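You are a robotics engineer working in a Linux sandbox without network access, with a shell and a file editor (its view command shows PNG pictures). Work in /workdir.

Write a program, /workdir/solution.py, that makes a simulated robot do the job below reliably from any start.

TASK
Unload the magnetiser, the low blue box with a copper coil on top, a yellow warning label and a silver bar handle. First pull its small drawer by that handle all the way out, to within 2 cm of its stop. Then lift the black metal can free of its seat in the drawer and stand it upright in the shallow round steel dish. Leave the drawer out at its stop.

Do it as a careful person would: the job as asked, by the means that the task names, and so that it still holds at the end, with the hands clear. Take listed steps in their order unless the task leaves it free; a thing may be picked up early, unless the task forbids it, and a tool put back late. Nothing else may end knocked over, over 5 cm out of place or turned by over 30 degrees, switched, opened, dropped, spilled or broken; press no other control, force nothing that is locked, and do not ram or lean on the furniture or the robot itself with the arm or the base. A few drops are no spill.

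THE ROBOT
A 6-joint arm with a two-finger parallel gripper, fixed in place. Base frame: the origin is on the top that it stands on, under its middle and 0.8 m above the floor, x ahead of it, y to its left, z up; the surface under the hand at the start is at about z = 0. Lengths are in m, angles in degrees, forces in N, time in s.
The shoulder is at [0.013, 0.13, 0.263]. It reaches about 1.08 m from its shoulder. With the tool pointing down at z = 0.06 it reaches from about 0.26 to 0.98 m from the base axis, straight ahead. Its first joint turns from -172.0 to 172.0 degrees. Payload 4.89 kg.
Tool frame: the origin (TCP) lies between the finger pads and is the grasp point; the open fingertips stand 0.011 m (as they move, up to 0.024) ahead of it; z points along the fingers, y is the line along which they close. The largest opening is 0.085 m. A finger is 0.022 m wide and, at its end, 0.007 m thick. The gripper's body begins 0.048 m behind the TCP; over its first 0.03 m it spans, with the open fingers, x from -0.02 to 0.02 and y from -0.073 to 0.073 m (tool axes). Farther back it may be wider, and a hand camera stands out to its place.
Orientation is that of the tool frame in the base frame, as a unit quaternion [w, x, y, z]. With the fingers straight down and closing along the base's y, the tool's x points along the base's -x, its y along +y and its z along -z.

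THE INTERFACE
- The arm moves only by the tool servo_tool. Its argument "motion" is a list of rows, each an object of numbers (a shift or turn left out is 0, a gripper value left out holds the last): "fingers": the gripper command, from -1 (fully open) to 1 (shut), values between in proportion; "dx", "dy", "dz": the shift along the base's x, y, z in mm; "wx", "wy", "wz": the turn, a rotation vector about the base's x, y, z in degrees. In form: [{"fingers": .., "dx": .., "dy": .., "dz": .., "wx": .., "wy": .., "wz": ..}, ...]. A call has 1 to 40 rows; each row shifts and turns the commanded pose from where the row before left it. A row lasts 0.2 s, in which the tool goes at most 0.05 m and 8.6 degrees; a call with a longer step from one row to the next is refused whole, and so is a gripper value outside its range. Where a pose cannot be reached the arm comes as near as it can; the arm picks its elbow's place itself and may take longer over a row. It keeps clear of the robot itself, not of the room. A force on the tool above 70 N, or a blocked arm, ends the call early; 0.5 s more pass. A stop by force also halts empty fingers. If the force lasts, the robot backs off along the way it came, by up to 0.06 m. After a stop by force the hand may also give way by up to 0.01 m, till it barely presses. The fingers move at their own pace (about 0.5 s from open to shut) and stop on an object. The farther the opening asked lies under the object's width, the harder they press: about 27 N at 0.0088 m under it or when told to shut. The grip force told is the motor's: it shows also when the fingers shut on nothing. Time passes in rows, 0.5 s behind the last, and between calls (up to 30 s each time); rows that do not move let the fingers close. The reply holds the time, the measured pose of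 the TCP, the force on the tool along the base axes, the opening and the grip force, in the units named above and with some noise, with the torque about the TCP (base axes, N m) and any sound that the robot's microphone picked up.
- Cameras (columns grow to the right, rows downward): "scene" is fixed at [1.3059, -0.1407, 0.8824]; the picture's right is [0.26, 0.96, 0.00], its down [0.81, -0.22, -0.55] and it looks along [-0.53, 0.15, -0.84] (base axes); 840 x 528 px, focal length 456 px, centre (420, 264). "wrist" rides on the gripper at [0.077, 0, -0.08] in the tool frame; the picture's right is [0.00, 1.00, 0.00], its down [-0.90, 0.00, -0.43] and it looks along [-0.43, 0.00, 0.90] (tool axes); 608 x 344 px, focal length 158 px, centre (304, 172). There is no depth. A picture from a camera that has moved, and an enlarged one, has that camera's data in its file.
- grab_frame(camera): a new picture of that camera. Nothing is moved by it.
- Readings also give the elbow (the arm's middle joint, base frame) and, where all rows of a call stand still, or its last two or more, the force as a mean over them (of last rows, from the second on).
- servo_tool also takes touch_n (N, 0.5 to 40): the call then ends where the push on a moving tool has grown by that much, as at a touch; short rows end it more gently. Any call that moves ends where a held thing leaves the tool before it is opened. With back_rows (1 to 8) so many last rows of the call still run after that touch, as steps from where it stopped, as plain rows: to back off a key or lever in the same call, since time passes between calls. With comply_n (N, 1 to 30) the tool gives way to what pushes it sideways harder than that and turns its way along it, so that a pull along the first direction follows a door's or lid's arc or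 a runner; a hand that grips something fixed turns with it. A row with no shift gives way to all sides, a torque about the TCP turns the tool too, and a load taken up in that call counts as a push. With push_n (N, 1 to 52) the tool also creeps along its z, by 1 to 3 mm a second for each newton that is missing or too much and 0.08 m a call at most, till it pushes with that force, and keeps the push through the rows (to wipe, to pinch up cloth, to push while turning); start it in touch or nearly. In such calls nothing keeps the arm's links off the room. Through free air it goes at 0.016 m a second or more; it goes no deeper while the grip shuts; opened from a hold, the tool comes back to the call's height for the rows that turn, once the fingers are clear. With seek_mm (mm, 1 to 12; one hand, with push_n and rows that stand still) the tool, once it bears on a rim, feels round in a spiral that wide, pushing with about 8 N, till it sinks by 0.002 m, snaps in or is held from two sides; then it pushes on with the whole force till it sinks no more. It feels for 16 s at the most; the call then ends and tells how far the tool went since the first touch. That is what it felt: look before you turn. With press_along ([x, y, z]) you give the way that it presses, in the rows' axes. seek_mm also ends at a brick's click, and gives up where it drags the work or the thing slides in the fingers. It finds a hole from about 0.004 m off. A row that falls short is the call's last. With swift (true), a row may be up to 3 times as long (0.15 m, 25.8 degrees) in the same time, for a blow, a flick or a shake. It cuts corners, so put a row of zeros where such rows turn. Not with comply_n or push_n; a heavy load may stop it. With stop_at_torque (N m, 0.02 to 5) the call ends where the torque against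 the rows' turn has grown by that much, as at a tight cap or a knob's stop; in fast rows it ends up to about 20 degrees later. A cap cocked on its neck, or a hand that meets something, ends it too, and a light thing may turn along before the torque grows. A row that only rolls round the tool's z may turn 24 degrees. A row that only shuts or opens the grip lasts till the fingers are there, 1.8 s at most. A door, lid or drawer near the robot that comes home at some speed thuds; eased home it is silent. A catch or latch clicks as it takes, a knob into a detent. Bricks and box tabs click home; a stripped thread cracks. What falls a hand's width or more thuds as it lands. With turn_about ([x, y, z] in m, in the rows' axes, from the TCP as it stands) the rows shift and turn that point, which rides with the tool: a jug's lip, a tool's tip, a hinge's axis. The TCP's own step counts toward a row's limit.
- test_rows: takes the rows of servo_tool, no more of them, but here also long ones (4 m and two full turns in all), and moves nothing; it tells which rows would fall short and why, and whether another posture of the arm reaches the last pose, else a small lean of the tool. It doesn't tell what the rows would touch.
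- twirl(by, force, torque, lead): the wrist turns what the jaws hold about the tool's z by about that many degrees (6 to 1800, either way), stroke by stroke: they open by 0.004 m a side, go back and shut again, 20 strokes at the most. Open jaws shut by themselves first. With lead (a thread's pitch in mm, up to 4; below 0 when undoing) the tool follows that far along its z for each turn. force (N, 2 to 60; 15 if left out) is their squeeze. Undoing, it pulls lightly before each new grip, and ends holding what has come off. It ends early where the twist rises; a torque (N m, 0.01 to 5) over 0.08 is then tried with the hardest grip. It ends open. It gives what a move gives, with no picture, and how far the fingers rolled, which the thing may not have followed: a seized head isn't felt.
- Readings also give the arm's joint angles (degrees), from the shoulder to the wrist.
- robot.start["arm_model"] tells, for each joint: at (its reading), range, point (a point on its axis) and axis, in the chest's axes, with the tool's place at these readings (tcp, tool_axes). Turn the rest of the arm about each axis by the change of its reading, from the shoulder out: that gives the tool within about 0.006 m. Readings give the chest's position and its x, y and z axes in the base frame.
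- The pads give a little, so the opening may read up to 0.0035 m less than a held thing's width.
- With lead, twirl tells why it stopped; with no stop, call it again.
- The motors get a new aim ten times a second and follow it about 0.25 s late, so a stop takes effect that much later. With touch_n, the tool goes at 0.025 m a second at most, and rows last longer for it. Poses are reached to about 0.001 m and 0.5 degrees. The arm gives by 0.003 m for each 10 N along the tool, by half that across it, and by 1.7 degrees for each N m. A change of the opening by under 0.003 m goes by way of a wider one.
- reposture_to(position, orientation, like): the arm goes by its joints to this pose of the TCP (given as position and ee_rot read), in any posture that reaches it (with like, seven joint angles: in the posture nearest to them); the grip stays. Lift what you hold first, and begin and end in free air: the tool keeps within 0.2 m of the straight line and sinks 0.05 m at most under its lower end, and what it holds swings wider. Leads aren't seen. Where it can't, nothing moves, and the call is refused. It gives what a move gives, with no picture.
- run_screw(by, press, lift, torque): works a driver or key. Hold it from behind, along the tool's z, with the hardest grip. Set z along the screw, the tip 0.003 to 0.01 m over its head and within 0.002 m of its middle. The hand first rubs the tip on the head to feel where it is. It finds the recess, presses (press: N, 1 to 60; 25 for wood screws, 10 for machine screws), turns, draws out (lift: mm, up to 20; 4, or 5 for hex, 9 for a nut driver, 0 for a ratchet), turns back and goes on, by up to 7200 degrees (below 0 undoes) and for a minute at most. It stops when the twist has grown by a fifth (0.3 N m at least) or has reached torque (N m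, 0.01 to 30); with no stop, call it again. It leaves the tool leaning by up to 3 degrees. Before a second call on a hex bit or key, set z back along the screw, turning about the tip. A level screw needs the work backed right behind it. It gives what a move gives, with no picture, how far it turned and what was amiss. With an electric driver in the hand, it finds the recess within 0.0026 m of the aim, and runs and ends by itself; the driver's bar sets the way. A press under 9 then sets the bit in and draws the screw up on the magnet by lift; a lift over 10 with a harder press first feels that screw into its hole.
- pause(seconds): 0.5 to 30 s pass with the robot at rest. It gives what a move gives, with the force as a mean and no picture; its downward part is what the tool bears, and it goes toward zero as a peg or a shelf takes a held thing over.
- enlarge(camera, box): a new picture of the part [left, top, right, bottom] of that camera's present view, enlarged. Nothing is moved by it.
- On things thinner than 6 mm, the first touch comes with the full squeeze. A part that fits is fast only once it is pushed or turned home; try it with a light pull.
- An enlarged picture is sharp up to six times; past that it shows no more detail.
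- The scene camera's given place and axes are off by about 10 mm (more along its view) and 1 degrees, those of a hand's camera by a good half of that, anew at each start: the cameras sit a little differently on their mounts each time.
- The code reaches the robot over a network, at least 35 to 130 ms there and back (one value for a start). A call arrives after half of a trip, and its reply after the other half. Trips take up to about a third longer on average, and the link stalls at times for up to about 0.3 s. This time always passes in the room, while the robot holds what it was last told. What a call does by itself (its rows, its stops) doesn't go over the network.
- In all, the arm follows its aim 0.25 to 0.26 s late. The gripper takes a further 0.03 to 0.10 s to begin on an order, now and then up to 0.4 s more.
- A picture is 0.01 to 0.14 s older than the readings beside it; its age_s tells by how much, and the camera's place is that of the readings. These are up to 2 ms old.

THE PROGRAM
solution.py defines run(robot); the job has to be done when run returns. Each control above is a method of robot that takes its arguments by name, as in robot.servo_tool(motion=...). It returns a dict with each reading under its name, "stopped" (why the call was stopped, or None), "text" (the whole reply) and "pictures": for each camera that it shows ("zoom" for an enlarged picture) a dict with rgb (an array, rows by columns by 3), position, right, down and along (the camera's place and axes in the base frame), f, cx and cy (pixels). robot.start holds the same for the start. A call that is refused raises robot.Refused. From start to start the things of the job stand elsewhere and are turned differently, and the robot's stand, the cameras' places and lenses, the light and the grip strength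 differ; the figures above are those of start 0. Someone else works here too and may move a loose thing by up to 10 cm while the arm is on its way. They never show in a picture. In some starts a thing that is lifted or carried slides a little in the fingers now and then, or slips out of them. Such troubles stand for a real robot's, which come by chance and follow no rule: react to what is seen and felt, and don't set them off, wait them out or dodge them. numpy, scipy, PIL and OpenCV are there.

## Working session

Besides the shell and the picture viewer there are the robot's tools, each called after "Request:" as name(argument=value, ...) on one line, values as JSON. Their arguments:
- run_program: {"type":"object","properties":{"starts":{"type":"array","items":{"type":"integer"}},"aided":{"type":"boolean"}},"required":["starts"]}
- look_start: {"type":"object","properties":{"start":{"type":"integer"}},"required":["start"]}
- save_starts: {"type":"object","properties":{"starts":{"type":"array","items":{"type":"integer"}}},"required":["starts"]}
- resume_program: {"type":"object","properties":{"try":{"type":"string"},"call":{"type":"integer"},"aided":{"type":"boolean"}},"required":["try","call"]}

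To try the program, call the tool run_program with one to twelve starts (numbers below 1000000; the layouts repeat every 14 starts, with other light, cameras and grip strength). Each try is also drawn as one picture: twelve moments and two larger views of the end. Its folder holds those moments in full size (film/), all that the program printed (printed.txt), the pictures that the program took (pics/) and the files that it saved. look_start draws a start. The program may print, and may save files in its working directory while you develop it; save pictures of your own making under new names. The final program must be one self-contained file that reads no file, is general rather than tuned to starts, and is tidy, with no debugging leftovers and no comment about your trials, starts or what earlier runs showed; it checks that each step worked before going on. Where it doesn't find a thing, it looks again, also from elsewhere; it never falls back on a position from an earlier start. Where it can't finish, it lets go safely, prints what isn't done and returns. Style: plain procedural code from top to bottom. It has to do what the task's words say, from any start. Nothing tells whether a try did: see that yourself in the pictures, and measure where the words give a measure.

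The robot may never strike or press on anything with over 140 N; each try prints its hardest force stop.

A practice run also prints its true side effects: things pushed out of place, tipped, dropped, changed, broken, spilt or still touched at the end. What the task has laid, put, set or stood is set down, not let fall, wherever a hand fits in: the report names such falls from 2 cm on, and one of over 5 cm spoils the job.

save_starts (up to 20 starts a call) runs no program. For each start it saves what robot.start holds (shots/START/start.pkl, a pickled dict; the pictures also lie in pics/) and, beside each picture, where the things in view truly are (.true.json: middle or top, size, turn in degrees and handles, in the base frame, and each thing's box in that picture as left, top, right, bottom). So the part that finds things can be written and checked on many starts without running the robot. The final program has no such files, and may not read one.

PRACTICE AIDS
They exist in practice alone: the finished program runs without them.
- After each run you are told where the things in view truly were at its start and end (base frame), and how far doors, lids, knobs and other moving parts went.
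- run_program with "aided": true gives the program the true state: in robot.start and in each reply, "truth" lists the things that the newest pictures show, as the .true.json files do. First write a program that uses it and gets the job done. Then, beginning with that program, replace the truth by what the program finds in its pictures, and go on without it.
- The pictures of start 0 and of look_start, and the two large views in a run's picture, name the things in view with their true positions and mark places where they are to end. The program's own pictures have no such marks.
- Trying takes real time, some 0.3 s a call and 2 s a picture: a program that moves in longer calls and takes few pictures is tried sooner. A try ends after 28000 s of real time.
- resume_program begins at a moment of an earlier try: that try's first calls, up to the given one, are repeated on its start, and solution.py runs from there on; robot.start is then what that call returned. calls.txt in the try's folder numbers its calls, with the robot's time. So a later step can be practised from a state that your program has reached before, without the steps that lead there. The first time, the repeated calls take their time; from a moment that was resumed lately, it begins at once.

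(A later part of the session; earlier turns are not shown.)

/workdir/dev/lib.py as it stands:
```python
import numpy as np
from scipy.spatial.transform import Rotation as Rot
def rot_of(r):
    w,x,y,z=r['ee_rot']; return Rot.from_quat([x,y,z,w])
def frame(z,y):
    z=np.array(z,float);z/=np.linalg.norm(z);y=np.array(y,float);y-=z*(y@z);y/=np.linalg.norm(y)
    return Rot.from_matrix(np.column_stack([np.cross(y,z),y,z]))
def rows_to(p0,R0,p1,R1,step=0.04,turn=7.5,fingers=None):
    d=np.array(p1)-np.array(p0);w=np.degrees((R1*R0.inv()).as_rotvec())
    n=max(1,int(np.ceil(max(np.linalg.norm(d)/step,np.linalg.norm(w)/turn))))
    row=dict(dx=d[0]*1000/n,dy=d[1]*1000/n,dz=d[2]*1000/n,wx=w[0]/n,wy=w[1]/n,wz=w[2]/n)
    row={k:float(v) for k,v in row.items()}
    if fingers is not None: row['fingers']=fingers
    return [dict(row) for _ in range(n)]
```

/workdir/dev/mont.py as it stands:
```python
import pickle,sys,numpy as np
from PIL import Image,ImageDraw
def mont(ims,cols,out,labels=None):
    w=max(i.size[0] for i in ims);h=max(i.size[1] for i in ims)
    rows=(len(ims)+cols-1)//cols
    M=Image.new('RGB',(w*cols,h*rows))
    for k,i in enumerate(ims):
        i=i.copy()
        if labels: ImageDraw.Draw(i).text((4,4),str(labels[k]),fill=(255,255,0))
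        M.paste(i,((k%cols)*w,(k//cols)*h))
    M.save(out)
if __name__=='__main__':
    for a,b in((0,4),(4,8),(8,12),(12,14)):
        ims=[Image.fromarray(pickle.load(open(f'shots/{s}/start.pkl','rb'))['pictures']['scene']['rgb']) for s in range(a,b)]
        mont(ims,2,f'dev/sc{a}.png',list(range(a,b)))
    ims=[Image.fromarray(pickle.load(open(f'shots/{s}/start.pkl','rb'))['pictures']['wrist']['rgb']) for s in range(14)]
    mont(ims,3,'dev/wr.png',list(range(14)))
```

Request:
run_program(starts=[12], aided=true)

```text
start 12: the program ran to its end; ended at 6 s after 8 calls; force stops 0; side effects: none; picture: runs/002_start12/film.png
truly, at the start (base frame, m): magnetiser drawer middle [0.66, 0.21, 0.048], slid to -0.0 (shut 0.0, open 0.17); steel parts dish middle [0.816, -0.057, 0.021], turned -52.0 degrees; armature middle [0.2, -0.03, 0.02], turned 7.0 degrees
truly, at the end (base frame, m): magnetiser drawer middle [0.66, 0.21, 0.048], slid to -0.0 (shut 0.0, open 0.17); steel parts dish middle [0.816, -0.057, 0.021], turned -52.0 degrees; magnetiser power switch middle [0.856, 0.165, 0.152], turned to -0.0 degrees (shut 0.0, open 90.0); magnetiser pulse button middle [0.893, 0.173, 0.074], slid to -0.0 (shut 0.0, open 0.006); magnetiser voltage dial middle [0.93, 0.165, 0.152], turned to -0.0 degrees (shut 0.0, open 180.0); magnetiser dump button middle [0.967, 0.173, 0.074], slid to -0.0 (shut 0.0, open 0.006); magnetiser charge button middle [1.004, 0.173, 0.152], slid to -0.0 (shut 0.0, open 0.006); balancing machine start button middle [0.297, 0.183, 0.074], slid to -0.0 (shut 0.0, open 0.006)
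truly, parts that move: magnetiser drawer slides from 0 (shut) to 170 (open) mm: -0 at the start, -0 to -0 on the way, -0 at the end; magnetiser power switch turns from 0 (shut) to 90 (open) degrees: -0 at the start, -0 to -0 on the way, -0 at the end; magnetiser voltage dial turns from 0 (shut) to 180 (open) degrees: -0 at the start, -0 to -0 on the way, -0 at the end; magnetiser pulse button slides from 0 (shut) to 6 (open) mm: -0 at the start, -0 to -0 on the way, -0 at the end; magnetiser charge button slides from 0 (shut) to 6 (open) mm: -0 at the start, -0 to -0 on the way, -0 at the end; magnetiser dump button slides from 0 (shut) to 6 (open) mm: -0 at the start, -0 to -0 on the way, -0 at the end; balancing machine start button slides from 0 (shut) to 6 (open) mm: -0 at the start, -0 to -0 on the way, -0 at the end
ow': -0.0, 'shut_open': [0.0, 0.006]}, {'name': 'magnetiser dump button', 'centre': [0.967, 0.173, 0.074], 'handles': [[0.967, 0.167, 0.074]], 'moves': 'slides', 'axis': [0.0, 1.0, 0.0], 'now': -0.0, 'shut_open': [0.0, 0.006]}], 'pictures': {}}
time_s: 5.9
position: [0.6608, -0.0012, 0.2017]
ee_rot: [0.001, 0.0, 0.924, 0.383]
contact_force: [0.1, -1.1, -0.5]
ft_torque: [0.01, 0.01, -0.03]
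grip_width: 0.0854
grasp_force: 0.1
joint angles: [-28.4, 27.8, 0.0, 97.0, 99.4, 51.5, -37.4]
elbow: [0.2376, -0.0845, 0.6406]
joints allow a turn about the tool's z of: [210.0, -130.0]
chest position: [-0.0002, 0.0, 0.263]
chest axes: [[1.0, 0.0, 0.0], [0.0, 1.0, 0.0], [0.0, 0.0, 1.0]] ['stopped', 'text', 'time_s', 'position', 'ee_rot', 'contact_force', 'ft_torque', 'grip_width', 'grasp_force', 'joint angles', 'elbow', "joints allow a turn about the tool's z of", 'chest position', 'chest axes', 'truth', 'pictures'] []
{'position': array([ 0.5847, -0.0579,  0.2578]), 'right': array([0.0013, 0.707 , 0.7072]), 'down': array([ 0.9016, -0.3067,  0.305 ]), 'along': array([ 0.4326,  0.6372, -0.6379]), 'f': 319.2, 'cx': 312.1, 'cy': 186.2, 'age_s': 0.021} (344, 608, 3)
[{'name': 'magnetiser drawer', 'centre': [0.66, 0.21, 0.048], 'handles': [[0.66, 0.102, 0.072]], 'moves': 'slides', 'axis': [0.0, -1.0, 0.0], 'now': -0.0, 'shut_open': [0.0, 0.17]}, {'name': 'steel parts dish', 'centre': [0.816, -0.057, 0.021], 'size': [0.15, 0.146, 0.042], 'yaw': -52.0, 'tilt': 0, 'foot_top_z': [0.0, 0.042]}, {'name': 'magnetiser power switch', 'centre': [0.856, 0.165, 0.152], 'handles': [[0.856, 0.161, 0.152]], 'moves': 'turns', 'axis': [0.0, 1.0, 0.0], 'pivot': [0.856, 0.18, 0.152], 'now': -0.0, 'shut_open': [0.0, 90.0]}, {'name': 'magnetiser pulse button', 'centre': [0.893, 0.173, 0.074], 'handles': [[0.893, 0.167, 0.074]], 'moves': 'slides', 'axis': [0.0, 1.0, 0.0], 'now': -0.0, 'shut_open': [0.0, 0.006]}, {'name': 'magnetiser voltage dial', 'centre': [0.93, 0.165, 0.152], 'handles': [[0.93, 0.161, 0.152]], 'moves': 'turns', 'axis': [0.0, 1.0, 0.0], 'pivot': [0.93, 0.18, 0.152], 'now': -0.0, 'shut_open': [0.0, 180.0]}, {'name': 'magnetiser dump button', 'centre': [0.967, 0.173, 0.074], 'handles':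 [[0.967, 0.167, 0.074]], 'moves': 'slides', 'axis': [0.0, 1.0, 0.0], 'now': -0.0, 'shut_open': [0.0, 0.006]}, {'name': 'magnetiser charge button', 'centre': [1.004, 0.173, 0.152], 'handles': [[1.004, 0.167, 0.152]], 'moves': 'slides', 'axis': [0.0, 1.0, 0.0], 'now': -0.0, 'shut_open': [0.0, 0.006]}]
```

```bash
cd /workdir; ls -R runs/002_start12; cat runs/002_start12/calls.txt; cut -c1-600 runs/002_start12/printed.txt | head -70
```

```text
runs/002_start12:
calls.txt
film
film.png
pics
printed.txt
solution.py

runs/002_start12/film:
00_0s.png
01_0s.png
02_0s.png
03_6s.png
04_6s.png
05_6s.png
06_6s.png
07_6s.png
08_6s.png
09_6s.png
10_6s.png
11_6s.png

runs/002_start12/pics:
000_scene.json
000_scene.png
000_wrist.json
000_wrist.png
001_zoom.json
001_zoom.png
004_wrist.json
004_wrist.png
008_wrist.json
008_wrist.png
009_zoom.json
009_zoom.png
1 0.1 s enlarge
2 0.2 s test_rows
3 3.8 s servo_tool
4 3.8 s grab_frame
5 3.9 s test_rows
6 5.9 s servo_tool
7 5.9 s grab_frame
8 6.0 s enlarge
dict_keys(['stopped', 'text', 'time_s', 'position', 'ee_rot', 'contact_force', 'ft_torque', 'grip_width', 'grasp_force', 'joint angles', 'elbow', 'chest position', 'chest axes', 'truth', 'pictures', 'arm_model'])
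2.51 times; it has an f, cx and cy of its own
{'position': array([ 0.4095, -0.6274,  0.7717]), 'right': array([ 0.9305, -0.3663,  0.    ]), 'down': array([-0.2731, -0.6936, -0.6666]), 'along': array([ 0.2442,  0.6202, -0.7454]), 'f': 1667.0, 'cx': 520.6, 'cy': 613.5, 'age_s': 0.095} (528, 840, 3)
TEST {'stopped': None, 'text': 'every row is in reach', 'every row is in reach': '', 'truth': [{'name': 'magnetiser drawer', 'centre': [0.66, 0.21, 0.048], 'handles': [[0.66, 0.102, 0.072]], 'moves': 'slides', 'axis': [0.0, -1.0, 0.0], 'now': -0.0, 'shut_open': [0.0, 0.17]}, {'name': 'steel parts dish', 'centre': [0.816, -0.057, 0.021], 'size': [0.15, 0.146, 0.042], 'yaw': -52.0, 'tilt': 0, 'foot_top_z': [0.0, 0.042]}, {'name': 'armature', 'centre': [0.2, -0.03, 0.02], 'size': [0.15, 0.04, 0.04], 'yaw': 7.0, 'tilt': 0, 'foot_top_z': [0.0, 0.04]}], 'pictures': {}}
time_s: 3.8
position: [0.659, -0.0507, 0.299]
ee_rot: [0.0, -0.001, 1.0, 0.0]
contact_force: [-0.1, 0.1, -0.3]
ft_torque: [-0.02, 0.0, 0.01]
grip_width: 0.0854
grasp_force: 0.0
joint angles: [-17.7, 15.9, 0.0, 93.6, 109.5, 90.0, -17.8]
elbow: [0.1739, -0.0312, 0.6732]
joints allow a turn about the tool's z of: [190.0, -150.0]
chest position: [-0.0002, 0.0, 0.263]
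chest axes: [[1.0, 0.0, 0.0], [0.0, 1.0, 0.0], [0.0, 0.0, 1.0]] ['stopped', 'text', 'time_s', 'position', 'ee_rot', 'contact_force', 'ft_torque', 'grip_width', 'grasp_force', 'joint angles', 'elbow', "joints allow a turn about the tool's z of", 'chest position', 'chest axes', 'truth', 'pictures'] []
taken ['stopped', 'text', 'taken', 'truth', 'pictures']
TEST {'stopped': None, 'text': 'every row is in reach', 'every row is in reach': '', 'truth': [{'name': 'magnetiser drawer', 'centre': [0.66, 0.21, 0.048], 'handles': [[0.66, 0.102, 0.072]], 'moves': 'slides', 'axis': [0.0, -1.0, 0.0], 'now': -0.0, 'shut_open': [0.0, 0.17]}, {'name': 'steel parts dish', 'centre': [0.816, -0.057, 0.021], 'size': [0.15, 0.146, 0.042], 'yaw': -52.0, 'tilt': 0, 'foot_top_z': [0.0, 0.042]}, {'name': 'magnetiser power switch', 'centre': [0.856, 0.165, 0.152], 'handles': [[0.856, 0.161, 0.152]], 'moves': 'turns', 'axis': [0.0, 1.0, 0.0], 'pivot': [0.856, 0.18, 0.152]
time_s: 5.9
position: [0.6608, -0.0012, 0.2017]
ee_rot: [0.001, 0.0, 0.924, 0.383]
contact_force: [0.1, -1.1, -0.5]
ft_torque: [0.01, 0.01, -0.03]
grip_width: 0.0854
grasp_force: 0.1
joint angles: [-28.4, 27.8, 0.0, 97.0, 99.4, 51.5, -37.4]
elbow: [0.2376, -0.0845, 0.6406]
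joints allow a turn about the tool's z of: [210.0, -130.0]
chest position: [-0.0002, 0.0, 0.263]
chest axes: [[1.0, 0.0, 0.0], [0.0, 1.0, 0.0], [0.0, 0.0, 1.0]] ['stopped', 'text', 'time_s', 'position', 'ee_rot', 'contact_force', 'ft_torque', 'grip_width', 'grasp_force', 'joint angles', 'elbow', "joints allow a turn about the tool's z of", 'chest position', 'chest axes', 'truth', 'pictures'] []
{'position': array([ 0.5847, -0.0579,  0.2578]), 'right': array([0.0013, 0.707 , 0.7072]), 'down': array([ 0.9016, -0.3067,  0.305 ]), 'along': array([ 0.4326,  0.6372, -0.6379]), 'f': 319.2, 'cx': 312.1, 'cy': 186.2, 'age_s': 0.021} (344, 608, 3)
[{'name': 'magnetiser drawer', 'centre': [0.66, 0.21, 0.048], 'handles': [[0.66, 0.102, 0.072]], 'moves': 'slides', 'axis': [0.0, -1.0, 0.0], 'now': -0.0, 'shut_open': [0.0, 0.17]}, {'name': 'steel parts dish', 'centre': [0.816, -0.057, 0.021], 'size': [0.15, 0.146, 0.042], 'yaw': -52.0, 'tilt': 0, 'foot_top_z': [0.0, 0.042]}, {'name': 'magnetiser power switch', 'centre': [0.856, 0.165, 0.152], 'handles': [[0.856, 0.161, 0.152]], 'moves': 'turns', 'axis': [0.0, 1.0, 0.0], 'pivot': [0.856, 0.18, 0.152], 'now': -0.0, 'shut_open': [0.0, 90.0]}, {'name': 'magnetiser pulse button', 'centre': [0.893
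```

View /workdir/runs/002_start12/film.png

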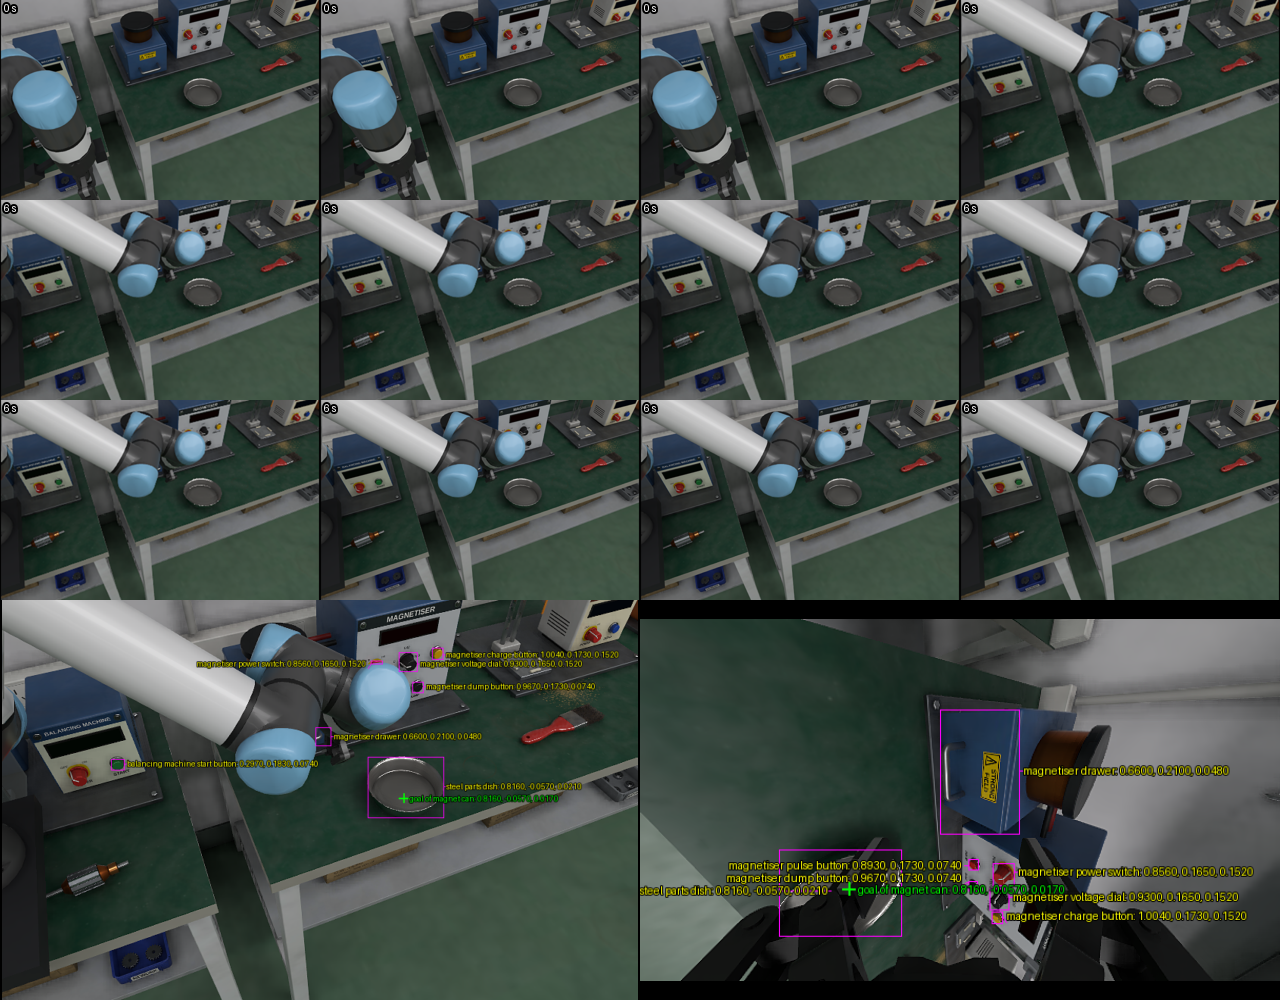

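```bash
cd /workdir; cat > dev/m.py <<'E'
import sys
sys.path.insert(0,'/workdir/dev')
from mont import mont
from PIL import Image
out=sys.argv[1];cols=int(sys.argv[2])
mont([Image.open(f).convert('RGB') for f in sys.argv[3:]],cols,out,[f.split('runs/')[-1] for f in sys.argv[3:]])
E
P=runs/002_start12/pics; python3 dev/m.py dev/a.png 2 $P/001_zoom.png $P/004_wrist.png $P/008_wrist.png $P/009_zoom.png
```

```text
(no output)
```

View /workdir/dev/a.png

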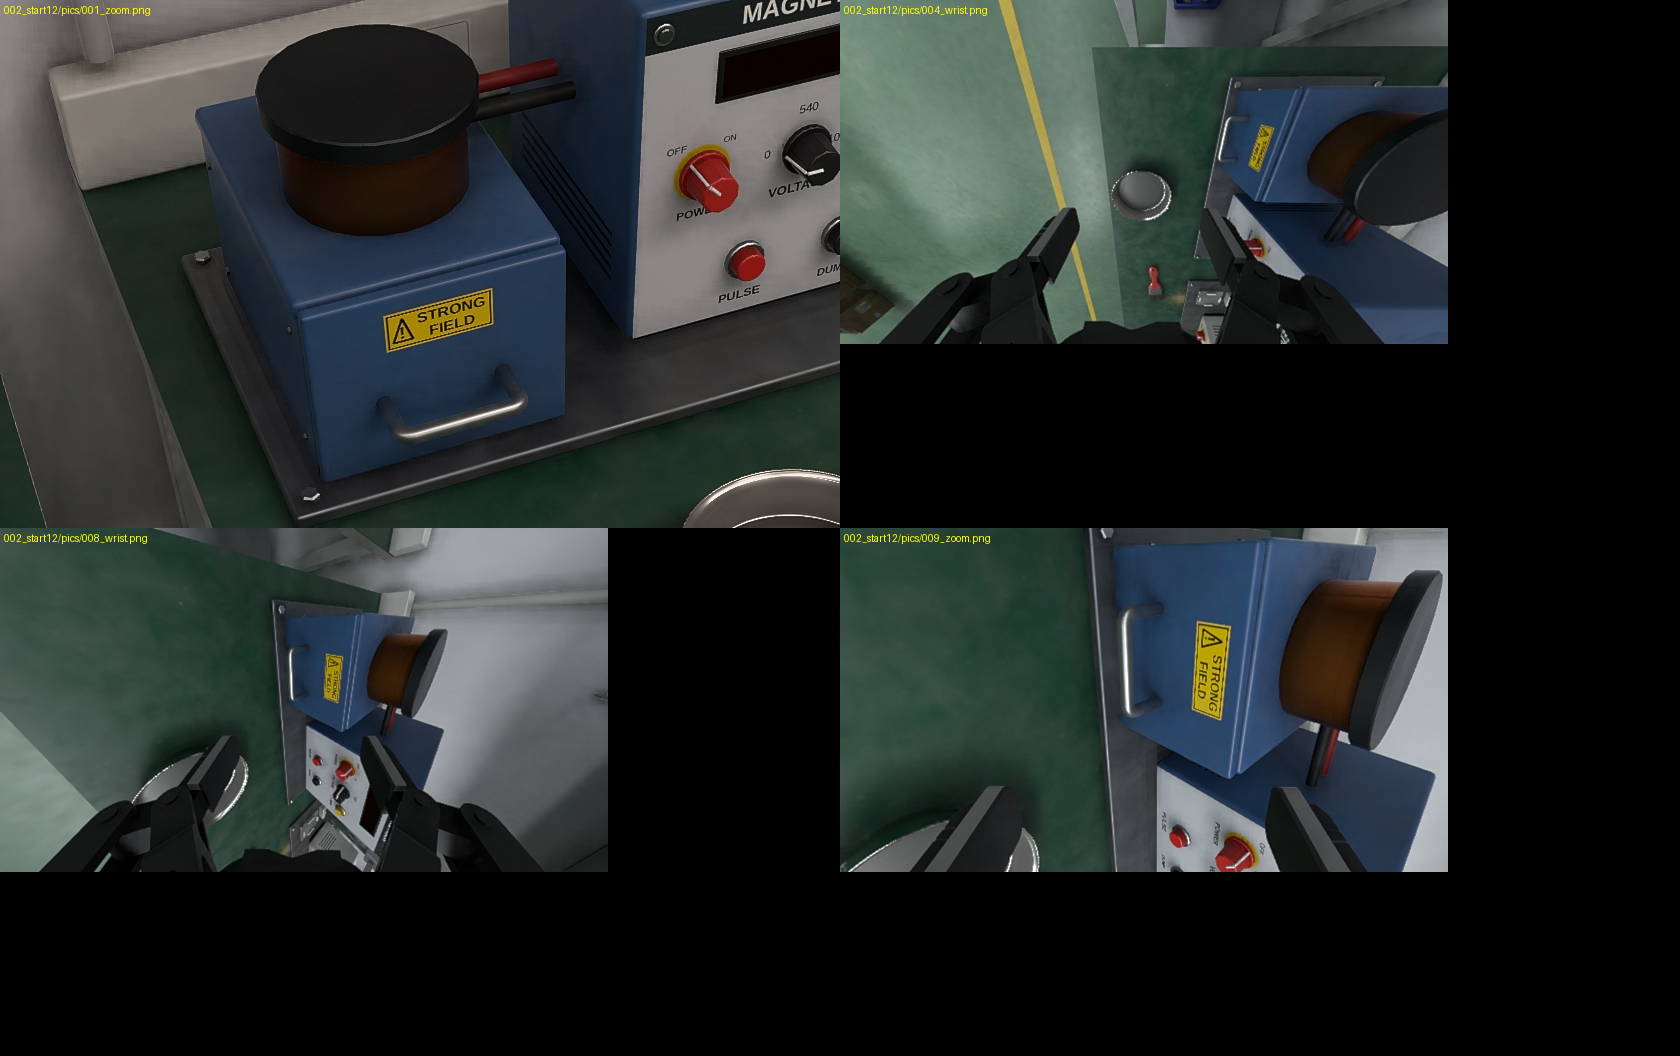

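```bash
cd /workdir; cat >> dev/lib.py <<'E'
def short(r):
    return ' '.join(f"{k}={r[k]}" for k in ('time_s','position','ee_rot','contact_force','ft_torque','grip_width','grasp_force','stopped') if k in r)+' '+' | '.join(l for l in r['text'].split('\n') if l.split(':')[0] not in('time_s','position','ee_rot','contact_force','ft_torque','grip_width','grasp_force','elbow','chest position','chest axes',"joints allow a turn about the tool's z of"))
def fing(w): return float(np.clip(1-2*w/0.085,-1,1))
def lean(deg):
    a=np.radians(deg); return frame([0,np.sin(a),-np.cos(a)],[0,np.cos(a),np.sin(a)])
E
cat dev/lib.py > solution.py; cat >> solution.py <<'E'
def run(robot):
    r=robot.start
    def go(p,R,touch=None,**k):
        nonlocal r
        rows=rows_to(r['position'],rot_of(r),p,R,**k)
        r=robot.servo_tool(motion=rows,**({'touch_n':touch} if touch else {})); print(short(r))
    h=np.array([t for t in r['truth'] if t['name']=='magnetiser drawer'][0]['handles'][0])
    go([0.66,-0.05,0.30],lean(0))
    R=lean(35);z=R.as_matrix()[:,2]
    go(h-z*0.08,R,fingers=fing(0.028))
    robot.enlarge(camera='wrist',box=[200,80,400,280])
    go(h-z*0.003,R,touch=8,step=0.005)
    robot.enlarge(camera='wrist',box=[200,100,400,280])
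    r=robot.servo_tool(motion=[{'fingers':1}]);print(short(r))
    robot.enlarge(camera='wrist',box=[200,100,400,280])
    for i in range(10):
        r=robot.servo_tool(motion=[{'dy':-5}]*4,touch_n=20);print(short(r))
        print([t['now'] for t in r['truth'] if 'drawer' in t['name']])
        if r['stopped']: break
    robot.grab_frame(camera='wrist')
    r=robot.servo_tool(motion=[{'fingers':fing(0.028)}]);print(short(r))
    go(np.array(r['position'])-z*0.08,R)
    go([0.66,0.0,0.28],lean(0),fingers=-1)
    z=robot.grab_frame(camera='wrist');print(z['truth'])
    robot.enlarge(camera='wrist',box=[230,80,430,230])
    go([0.60,0.0,0.22],lean(0),fingers=-1)
    z=robot.grab_frame(camera='wrist')
    robot.enlarge(camera='wrist',box=[230,120,430,270])
    go([0.60,-0.2,0.35],lean(0),fingers=-1)
    robot.grab_frame(camera='scene')
    robot.enlarge(camera='scene',box=[330,130,510,280])
E
```

```text
(no output)
```

Request:
run_program(starts=[0], aided=true)

```text
start 0: the program ran to its end; ended at 28 s after 28 calls; force stops 0; side effects: magnet can was dragged, not carried; picture: runs/003_start0/film.png
truly, at the start (base frame, m): magnetiser drawer middle [0.66, 0.21, 0.048], slid to 0.0 (shut 0.0, open 0.17); steel parts dish middle [1.099, 0.027, 0.021], turned 121.0 degrees; balancing machine start button middle [0.297, 0.182, 0.074], slid to -0.0 (shut 0.0, open 0.006); balancing machine power switch middle [0.223, 0.174, 0.074], turned to -0.0 degrees (shut 0.0, open 90.0)
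truly, at the end (base frame, m): magnetiser drawer middle [0.66, 0.04, 0.048], slid to 0.17 (shut 0.0, open 0.17); magnet can middle [0.694, 0.074, 0.073], turned -141.0 degrees; steel parts dish middle [1.099, 0.027, 0.021], turned 121.0 degrees
truly, parts that move: magnetiser drawer slides from 0 (shut) to 170 (open) mm: 0 at the start, 0 to 170 on the way, 170 at the end; balancing machine start button slides from 0 (shut) to 6 (open) mm: -0 at the start, -0 to -0 on the way, -0 at the end; balancing machine power switch turns from 0 (shut) to 90 (open) degrees: -0 at the start, -0 to -0 on the way, -0 at the end; magnetiser power switch turns from 0 (shut) to 90 (open) degrees: -0 at the start, -0 to -0 on the way, -0 at the end; magnetiser voltage dial turns from 0 (shut) to 180 (open) degrees: -0 at the start, -0 to -0 on the way, -0 at the end; magnetiser pulse button slides from 0 (shut) to 6 (open) mm: -0 at the start, -0 to -0 on the way, -0 at the end; magnetiser charge button slides from 0 (shut) to 6 (open) mm: -0 at the start, -0 to -0 on the way, -0 at the end; magnetiser dump button slides from 0 (shut) to 6 (open) mm: -0 at the start, -0 to -0 on the way, -0 at the end
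4, 117.5, 60.3, -36.8]
time_s=23.6 position=[0.6612, -0.1151, 0.1389] ee_rot=[0.0, 0.002, 0.954, 0.301] contact_force=[-0.5, 0.1, -0.1] ft_torque=[-0.01, -0.01, 0.01] grip_width=0.0279 grasp_force=0.0 stopped=None joint angles: [-34.8, 33.9, 0.0, 94.1, 106.3, 61.9, -40.1]
time_s=25.2 position=[0.6583, 0.0013, 0.2811] ee_rot=[-0.001, -0.003, 1.0, -0.001] contact_force=[0.5, -0.1, 0.5] ft_torque=[0.02, 0.03, -0.01] grip_width=0.0853 grasp_force=0.1 stopped=None joint angles: [-12.8, 16.4, 0.0, 95.6, 112.0, 90.1, -13.1]
[{'name': 'magnetiser drawer', 'centre': [0.66, 0.04, 0.048], 'handles': [[0.66, -0.068, 0.072]], 'moves': 'slides', 'axis': [0.0, -1.0, 0.0], 'now': 0.17, 'shut_open': [0.0, 0.17]}, {'name': 'magnet can', 'centre': [0.694, 0.074, 0.073], 'size': [0.062, 0.059, 0.085], 'yaw': -141.0, 'tilt': 0, 'foot_top_z': [0.03, 0.115]}, {'name': 'steel parts dish', 'centre': [1.099, 0.027, 0.021], 'size': [0.15, 0.146, 0.042], 'yaw': 121.0, 'tilt': 0, 'foot_top_z': [0.0, 0.042]}, {'name': 'magnetiser power switch', 'centre': [0.856, 0.164, 0.152], 'handles': [[0.856, 0.16, 0.152]], 'moves': 'turns', 'axis': [0.0, 1.0, 0.0], 'pivot': [0.856, 0.179, 0.152], 'now': -0.0, 'shut_open': [0.0, 90.0]}, {'name': 'magnetiser voltage dial', 'centre': [0.93, 0.164, 0.152], 'handles': [[0.93, 0.16, 0.152]], 'moves': 'turns', 'axis': [0.0, 1.0, 0.0], 'pivot': [0.93, 0.179, 0.152], 'now': -0.0, 'shut_open': [0.0, 180.0]}, {'name': 'magnetiser pulse button', 'centre': [0.893, 0.172, 0.074], 'handles': [[0.893, 0.166, 0.074]], 'moves': 'slides', 'axis': [0.0, 1.0, 0.0], 'now': -0.0, 'shut_open': [0.0, 0.006]}, {'name': 'magnetiser charge button', 'centre': [1.004, 0.172, 0.152], 'handles': [[1.004, 0.166, 0.152]], 'moves': 'slides', 'axis': [0.0, 1.0, 0.0], 'now': -0.0, 'shut_open': [0.0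, 0.006]}, {'name': 'magnetiser dump button', 'centre': [0.967, 0.172, 0.074], 'handles': [[0.967, 0.166, 0.074]], 'moves': 'slides', 'axis': [0.0, 1.0, 0.0], 'now': -0.0, 'shut_open': [0.0, 0.006]}]
time_s=26.4 position=[0.6013, 0.0001, 0.2196] ee_rot=[-0.001, 0.001, 1.0, 0.001] contact_force=[0.6, 0.4, -0.8] ft_torque=[-0.02, -0.01, 0.0] grip_width=0.0853 grasp_force=0.1 stopped=None joint angles: [-14.4, 13.2, 0.0, 110.1, 123.2, 89.9, -14.2]
time_s=28.3 position=[0.6004, -0.2019, 0.3494] ee_rot=[-0.002, 0.001, 1.0, 0.002] contact_force=[-0.4, -0.3, -0.2] ft_torque=[0.03, -0.03, 0.0] grip_width=0.0853 grasp_force=0.1 stopped=None joint angles: [-34.0, 10.9, 0.0, 92.1, 102.8, 89.9, -33.8]
```

```bash
cd /workdir; cut -c1-420 runs/003_start0/printed.txt; ls runs/003_start0/pics/*.png; P=runs/003_start0/pics; python3 dev/m.py dev/a.png 3 $(ls $P/*.png | tail -n +3 | head -8)
```

```text
time_s=2.7 position=[0.6595, -0.0495, 0.2997] ee_rot=[-0.001, 0.0, 1.0, 0.001] contact_force=[0.4, 0.0, -0.1] ft_torque=[-0.02, 0.03, -0.01] grip_width=0.0854 grasp_force=0.0 stopped=None joint angles: [-17.6, 16.0, 0.0, 93.4, 109.2, 89.9, -17.6]
time_s=4.4 position=[0.6605, 0.0559, 0.1385] ee_rot=[0.002, -0.001, 0.955, 0.297] contact_force=[-1.0, 1.0, -0.3] ft_torque=[-0.05, 0.0, -0.01] grip_width=0.0279 grasp_force=0.1 stopped=None joint angles: [-20.5, 29.6, 0.0, 104.2, 120.4, 57.8, -24.5]
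time_s=8.2 position=[0.6605, 0.1003, 0.0739] ee_rot=[-0.002, 0.0, 0.952, 0.305] contact_force=[0.2, 0.5, 0.1] ft_torque=[0.0, -0.03, 0.02] grip_width=0.0279 grasp_force=0.0 stopped=None joint angles: [-16.7, 36.6, 0.0, 106.4, 131.2, 56.3, -20.3]
time_s=9.2 position=[0.6606, 0.1005, 0.0744] ee_rot=[-0.001, -0.003, 0.952, 0.305] contact_force=[-0.7, 2.0, 2.0] ft_torque=[0.0, -0.13, 0.1] grip_width=0.0106 grasp_force=27.3 stopped=None mean force: [-0.17, 0.45, 1.33] | joint angles: [-16.7, 36.6, 0.0, 106.4, 131.2, 56.2, -20.6]
time_s=10.6 position=[0.6604, 0.0812, 0.0741] ee_rot=[-0.001, -0.004, 0.952, 0.306] contact_force=[-2.9, 2.7, 5.5] ft_torque=[-0.01, 0.02, 0.31] grip_width=0.0104 grasp_force=26.9 stopped=None joint angles: [-18.5, 36.5, 0.0, 105.9, 129.5, 56.6, -22.9]
[0.0198]
time_s=12.0 position=[0.6603, 0.0611, 0.0743] ee_rot=[-0.001, -0.004, 0.952, 0.306] contact_force=[-2.1, 2.0, 3.6] ft_torque=[0.07, -0.4, 0.01] grip_width=0.0104 grasp_force=27.0 stopped=None joint angles: [-20.3, 36.6, 0.0, 105.4, 127.8, 57.0, -25.0]
[0.0395]
time_s=13.3 position=[0.6604, 0.0411, 0.0742] ee_rot=[-0.001, -0.004, 0.952, 0.306] contact_force=[-2.0, 1.8, 2.8] ft_torque=[0.06, -0.38, 0.03] grip_width=0.0104 grasp_force=26.9 stopped=None joint angles: [-22.1, 36.7, 0.0, 104.8, 126.1, 57.5, -27.1]
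[0.0597]
time_s=14.7 position=[0.6604, 0.0218, 0.0742] ee_rot=[-0.001, -0.004, 0.952, 0.306] contact_force=[-1.3, 2.9, 3.2] ft_torque=[-0.05, 0.13, 0.37] grip_width=0.0104 grasp_force=26.6 stopped=None joint angles: [-23.8, 36.8, 0.0, 104.0, 124.5, 58.0, -29.0]
[0.0793]
time_s=16.1 position=[0.6605, 0.0012, 0.0741] ee_rot=[-0.001, -0.004, 0.952, 0.305] contact_force=[-2.3, 2.1, 4.9] ft_torque=[-0.01, 0.1, 0.34] grip_width=0.0104 grasp_force=26.5 stopped=None joint angles: [-25.6, 37.1, 0.0, 103.1, 122.8, 58.5, -31.0]
[0.0998]
time_s=17.4 position=[0.6606, -0.0186, 0.0742] ee_rot=[-0.001, -0.004, 0.952, 0.306] contact_force=[-1.2, 2.4, 4.2] ft_torque=[0.04, -0.04, 0.28] grip_width=0.0104 grasp_force=26.5 stopped=None joint angles: [-27.3, 37.4, 0.0, 102.1, 121.1, 59.0, -32.9]
[0.1195]
time_s=18.8 position=[0.6603, -0.0383, 0.0742] ee_rot=[0.0, -0.004, 0.952, 0.306] contact_force=[-0.3, 2.2, 2.0] ft_torque=[-0.03, 0.13, 0.37] grip_width=0.0104 grasp_force=27.2 stopped=None joint angles: [-28.9, 37.8, 0.0, 101.0, 119.5, 59.5, -34.7]
[0.1393]
time_s=20.1 position=[0.6603, -0.0593, 0.0742] ee_rot=[-0.001, -0.004, 0.952, 0.305] contact_force=[-2.9, 3.5, 5.4] ft_torque=[0.04, 0.02, 0.29] grip_width=0.0104 grasp_force=27.1 stopped=None joint angles: [-30.6, 38.3, 0.0, 99.7, 117.7, 60.1, -36.5]
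[0.1603]
time_s=21.6 position=[0.6603, -0.0691, 0.0742] ee_rot=[-0.001, -0.003, 0.952, 0.305] contact_force=[0.2, 1.7, 1.3] ft_torque=[-0.01, 0.05, 0.29] grip_width=0.0108 grasp_force=26.7 stopped=stopped in row 4: the force on the tool changed by as much as was asked; the commanded pose now lies on the row's line, as far along as the tool got joint angles: [-31.3, 38.5, 0.0, 99.1, 117.0, 60.4, -37.3] | stopped in row 4: the 
[0.17]
time_s=22.7 position=[0.6602, -0.0692, 0.0742] ee_rot=[0.0, 0.001, 0.953, 0.304] contact_force=[0.5, -0.1, 0.3] ft_torque=[0.0, 0.02, -0.01] grip_width=0.0279 grasp_force=0.1 stopped=None mean force: [0.05, 0.48, 0.11] | joint angles: [-31.4, 38.4, 0.0, 99.4, 117.5, 60.3, -36.8]
time_s=23.6 position=[0.6612, -0.1151, 0.1389] ee_rot=[0.0, 0.002, 0.954, 0.301] contact_force=[-0.5, 0.1, -0.1] ft_torque=[-0.01, -0.01, 0.01] grip_width=0.0279 grasp_force=0.0 stopped=None joint angles: [-34.8, 33.9, 0.0, 94.1, 106.3, 61.9, -40.1]
time_s=25.2 position=[0.6583, 0.0013, 0.2811] ee_rot=[-0.001, -0.003, 1.0, -0.001] contact_force=[0.5, -0.1, 0.5] ft_torque=[0.02, 0.03, -0.01] grip_width=0.0853 grasp_force=0.1 stopped=None joint angles: [-12.8, 16.4, 0.0, 95.6, 112.0, 90.1, -13.1]
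[{'name': 'magnetiser drawer', 'centre': [0.66, 0.04, 0.048], 'handles': [[0.66, -0.068, 0.072]], 'moves': 'slides', 'axis': [0.0, -1.0, 0.0], 'now': 0.17, 'shut_open': [0.0, 0.17]}, {'name': 'magnet can', 'centre': [0.694, 0.074, 0.073], 'size': [0.062, 0.059, 0.085], 'yaw': -141.0, 'tilt': 0, 'foot_top_z': [0.03, 0.115]}, {'name': 'steel parts dish', 'centre': [1.099, 0.027, 0.021], 'size': [0.15, 0.146, 0.042], 'y
time_s=26.4 position=[0.6013, 0.0001, 0.2196] ee_rot=[-0.001, 0.001, 1.0, 0.001] contact_force=[0.6, 0.4, -0.8] ft_torque=[-0.02, -0.01, 0.0] grip_width=0.0853 grasp_force=0.1 stopped=None joint angles: [-14.4, 13.2, 0.0, 110.1, 123.2, 89.9, -14.2]
time_s=28.3 position=[0.6004, -0.2019, 0.3494] ee_rot=[-0.002, 0.001, 1.0, 0.002] contact_force=[-0.4, -0.3, -0.2] ft_torque=[0.03, -0.03, 0.0] grip_width=0.0853 grasp_force=0.1 stopped=None joint angles: [-34.0, 10.9, 0.0, 92.1, 102.8, 89.9, -33.8]
runs/003_start0/pics/000_scene.png
runs/003_start0/pics/000_wrist.png
runs/003_start0/pics/003_zoom.png
runs/003_start0/pics/006_zoom.png
runs/003_start0/pics/008_zoom.png
runs/003_start0/pics/020_wrist.png
runs/003_start0/pics/025_wrist.png
runs/003_start0/pics/026_zoom.png
runs/003_start0/pics/028_wrist.png
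runs/003_start0/pics/029_zoom.png
runs/003_start0/pics/031_scene.png
runs/003_start0/pics/032_zoom.png
```

View /workdir/dev/a.png

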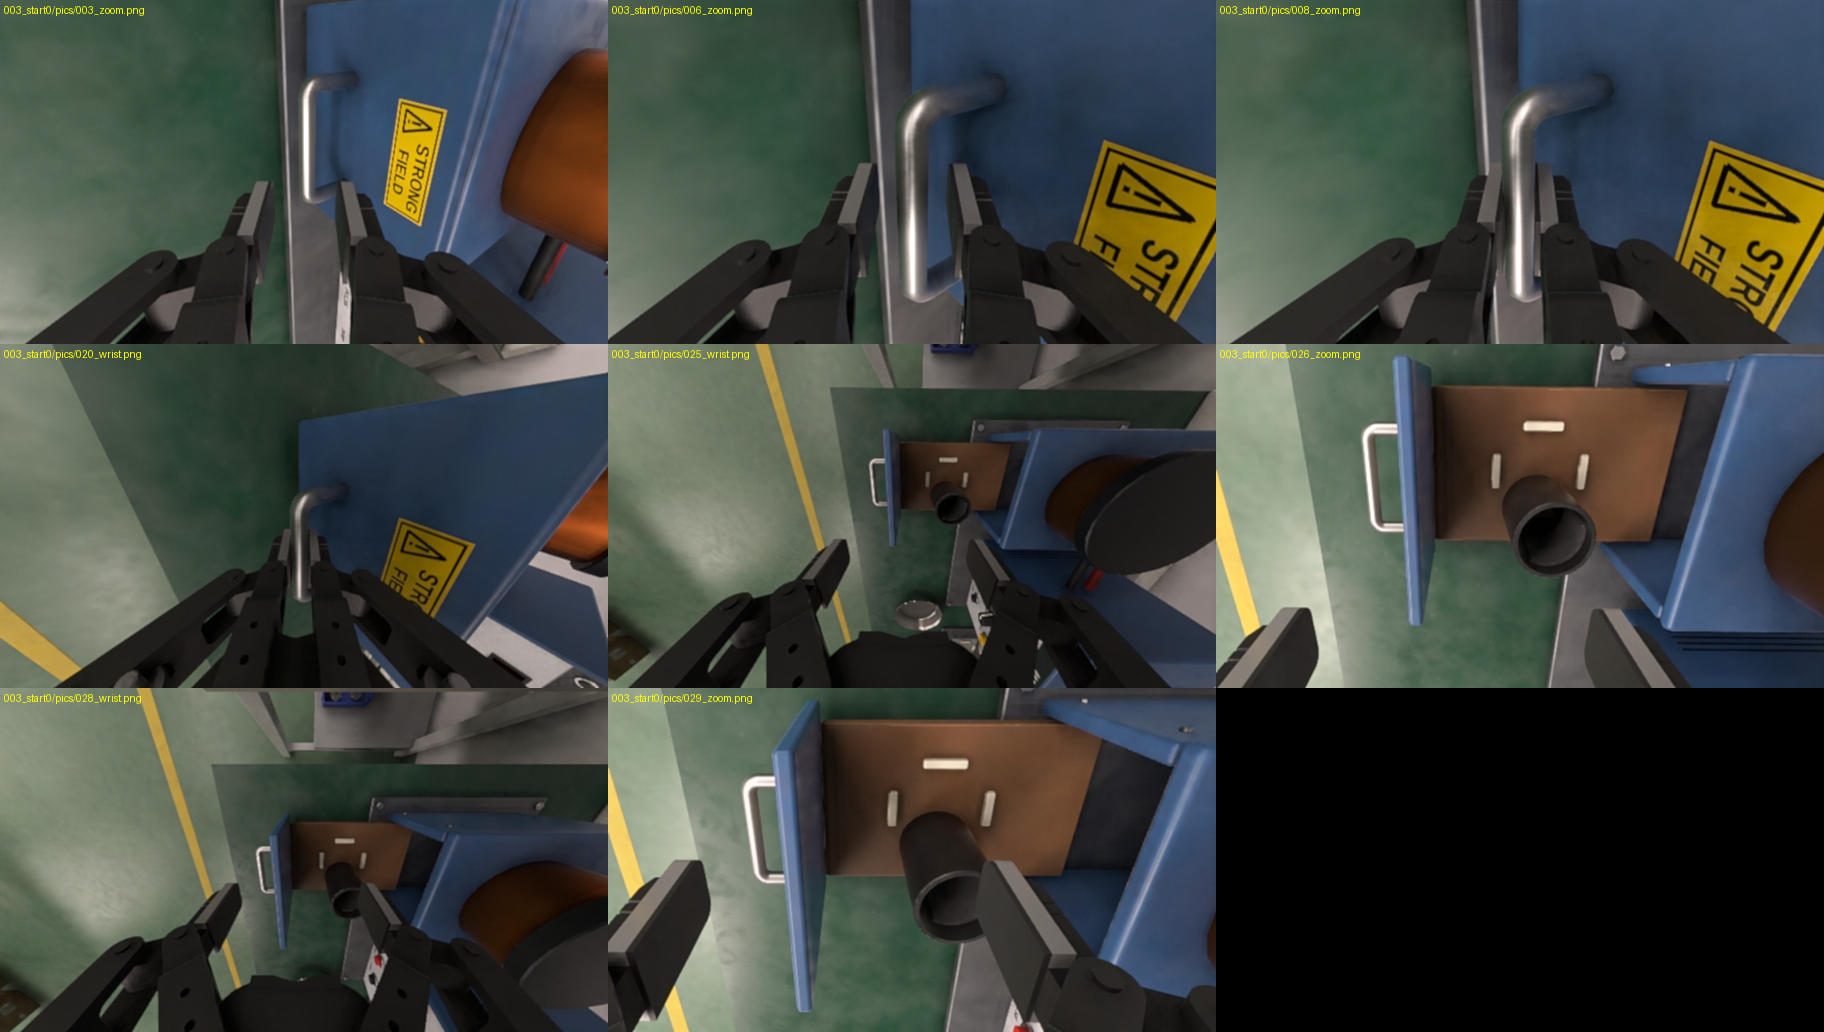

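View /workdir/runs/003_start0/film.png

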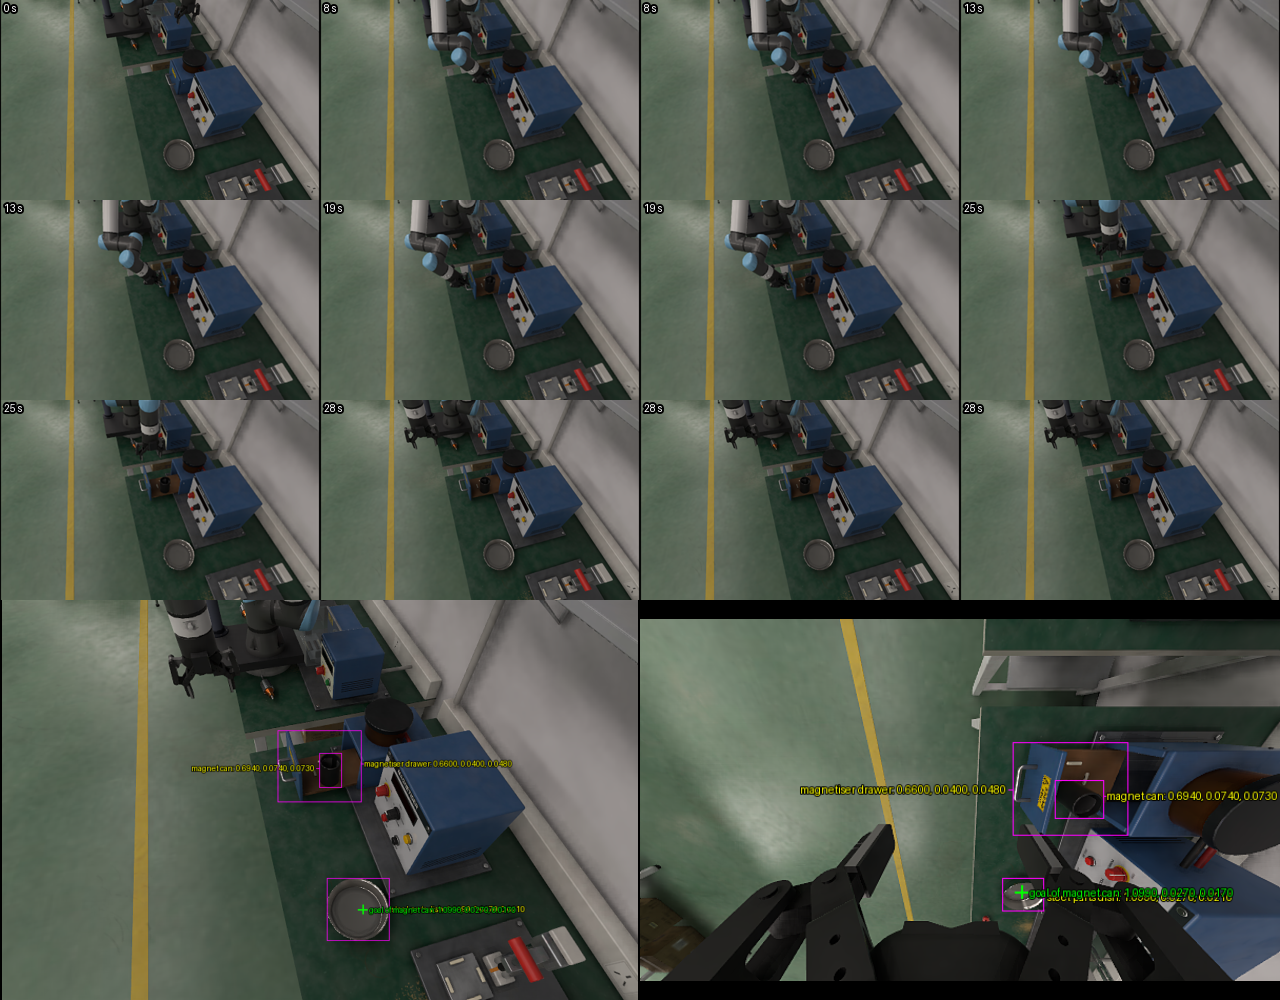

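View /workdir/runs/003_start0/pics/032_zoom.png

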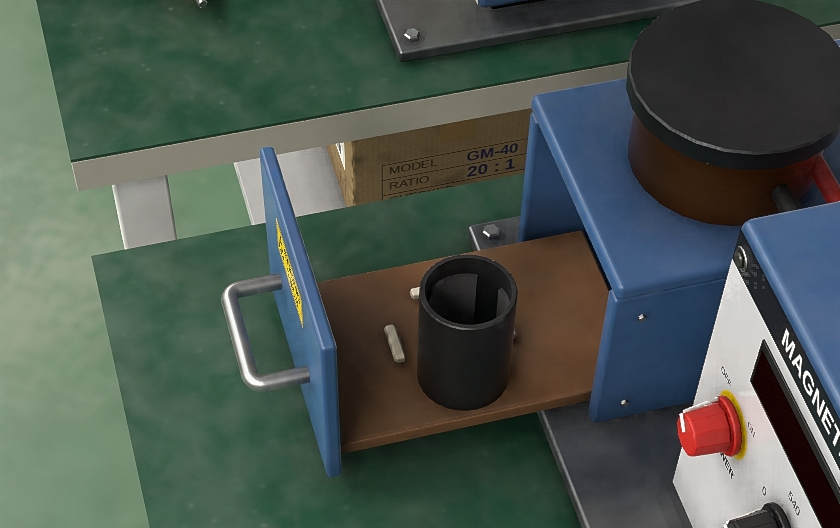

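```bash
cd /workdir; cat > dev/geo.py <<'E'
import json,numpy as np
from PIL import Image
def load(f):
    f=f.replace('.png','').replace('.json','')
    p=json.load(open(f+'.json'))
    for k in('position','right','down','along'):p[k]=np.array(p[k])
    p['rgb']=np.array(Image.open(f+'.png').convert('RGB'));return p
def ray(p,u,v):
    d=p['along']+p['right']*(u-p['cx'])/p['f']+p['down']*(v-p['cy'])/p['f'];return d/np.linalg.norm(d)
def onz(p,u,v,z):
    d=ray(p,u,v);return p['position']+d*(z-p['position'][2])/d[2]
def ony(p,u,v,y):
    d=ray(p,u,v);return p['position']+d*(y-p['position'][1])/d[1]
def tri(obs):
    A=np.zeros((3,3));b=np.zeros(3)
    for p,u,v in obs:
        d=ray(p,u,v);M=np.eye(3)-np.outer(d,d);A+=M;b+=M@p['position']
    return np.linalg.solve(A,b)
E
python3 -c "
import sys;sys.path.insert(0,'dev')
from geo import *
np.set_printoptions(precision=4,suppress=True)
P='runs/003_start0/pics/'
a=load(P+'026_zoom');b=load(P+'029_zoom')
for n,(u,v),(s,t) in [('blockA',(1544-1216,426-344),(946-608,764-688)),('blockL',(1496-1216,470-344),(893-608,808-688)),('blockR',(1583-1216,471-344),(989-608,808-688)),('cantop',(1555-1216,540-344),(957-608,905-688)),('frontTop0',(1402-1216,356-344),(781-608,750-688)),('frontTop1',(1416-1216,624-344),(805-608,1011-688)),('tray',(1686-1216,390-344),(1110-608,724-688)),('housing',(1732-1216,358-344),(1180-608,752-688))]:
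    print(n,tri([(a,u,v),(b,s,t)]),onz(a,u,v,0.035),onz(b,s,t,0.035))
a=load(P+'003_zoom');b=load(P+'006_zoom');c=load('runs/002_start12/pics/009_zoom')
print('label',tri([(a,400,98),(b,1104-608,141)]))
for u,v in[(400,98),(447,110),(420,226),(384,203)]:print(ony(a,u,v,0.14))
print('post',tri([(a,352,79),(b,1000-608,88)]))
"

```

```text
blockA [0.6138 0.0729 0.0354] [0.6138 0.073  0.035 ] [0.6139 0.0731 0.035 ]
blockL [0.6516 0.0341 0.0341] [0.6514 0.0339 0.035 ] [0.6512 0.0342 0.035 ]
blockR [0.6521 0.1126 0.0335] [0.6518 0.112  0.035 ] [0.6514 0.112  0.035 ]
cantop [0.6881 0.0725 0.1088] [0.7191 0.0949 0.035 ] [0.7512 0.0982 0.035 ]
frontTop0 [ 0.569  -0.0287  0.1495] [ 0.5622 -0.0448  0.035 ] [ 0.6026 -0.0524  0.035 ]
frontTop1 [ 0.7348 -0.0284  0.1514] [ 0.8199 -0.0455  0.035 ] [ 0.8995 -0.0516  0.035 ]
tray [0.5843 0.1881 0.0347] [0.5851 0.1863 0.035 ] [0.5835 0.1896 0.035 ]
housing [0.5691 0.1386 0.1531] [0.5619 0.2164 0.035 ] [0.6048 0.2489 0.035 ]
label [0.619  0.1373 0.1083]
[0.6194 0.14   0.1065]
[0.6198 0.14   0.1349]
[0.6917 0.14   0.1343]
[0.6913 0.14   0.1059]
post [0.6122 0.1325 0.0747]
```

```bash
cd /workdir; cat dev/lib.py > solution.py; cat >> solution.py <<'E'
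def run(robot):
    r=robot.start
    S=r['pictures']['scene']
    def go(p,R,touch=None,**k):
        nonlocal r
        rows=rows_to(r['position'],rot_of(r),p,R,**k)
        r=robot.servo_tool(motion=rows+[{}]*2); print(short(r))
    def zoom():
        c=np.array(r['position'])-rot_of(r).as_matrix()[:,2]*0.09-S['position']
        u=S['cx']+S['f']*(c@S['right'])/(c@S['along']);v=S['cy']+S['f']*(c@S['down'])/(c@S['along'])
        robot.enlarge(camera='scene',box=[int(u-190),int(v-120),int(u+190),int(v+120)])
    p=[0.72,-0.12,0.25]
    go([0.6,-0.12,0.35],lean(0))
    a=np.array(p)-S['position'];a/=np.linalg.norm(a)
    z=np.cross(a,S['right']);z*=-np.sign(z[2]);print(a,z)
    R=frame(z,a); 
    go(p,R);zoom()
    R=frame(z,S['right'])
    go(p,R);zoom()
    go(p,R,fingers=fing(0.06));zoom()
    for w in (-0.5,0,0.5,1):
        r=robot.servo_tool(motion=[{'fingers':w}]);print(short(r))
E
```

```text
(no output)
```

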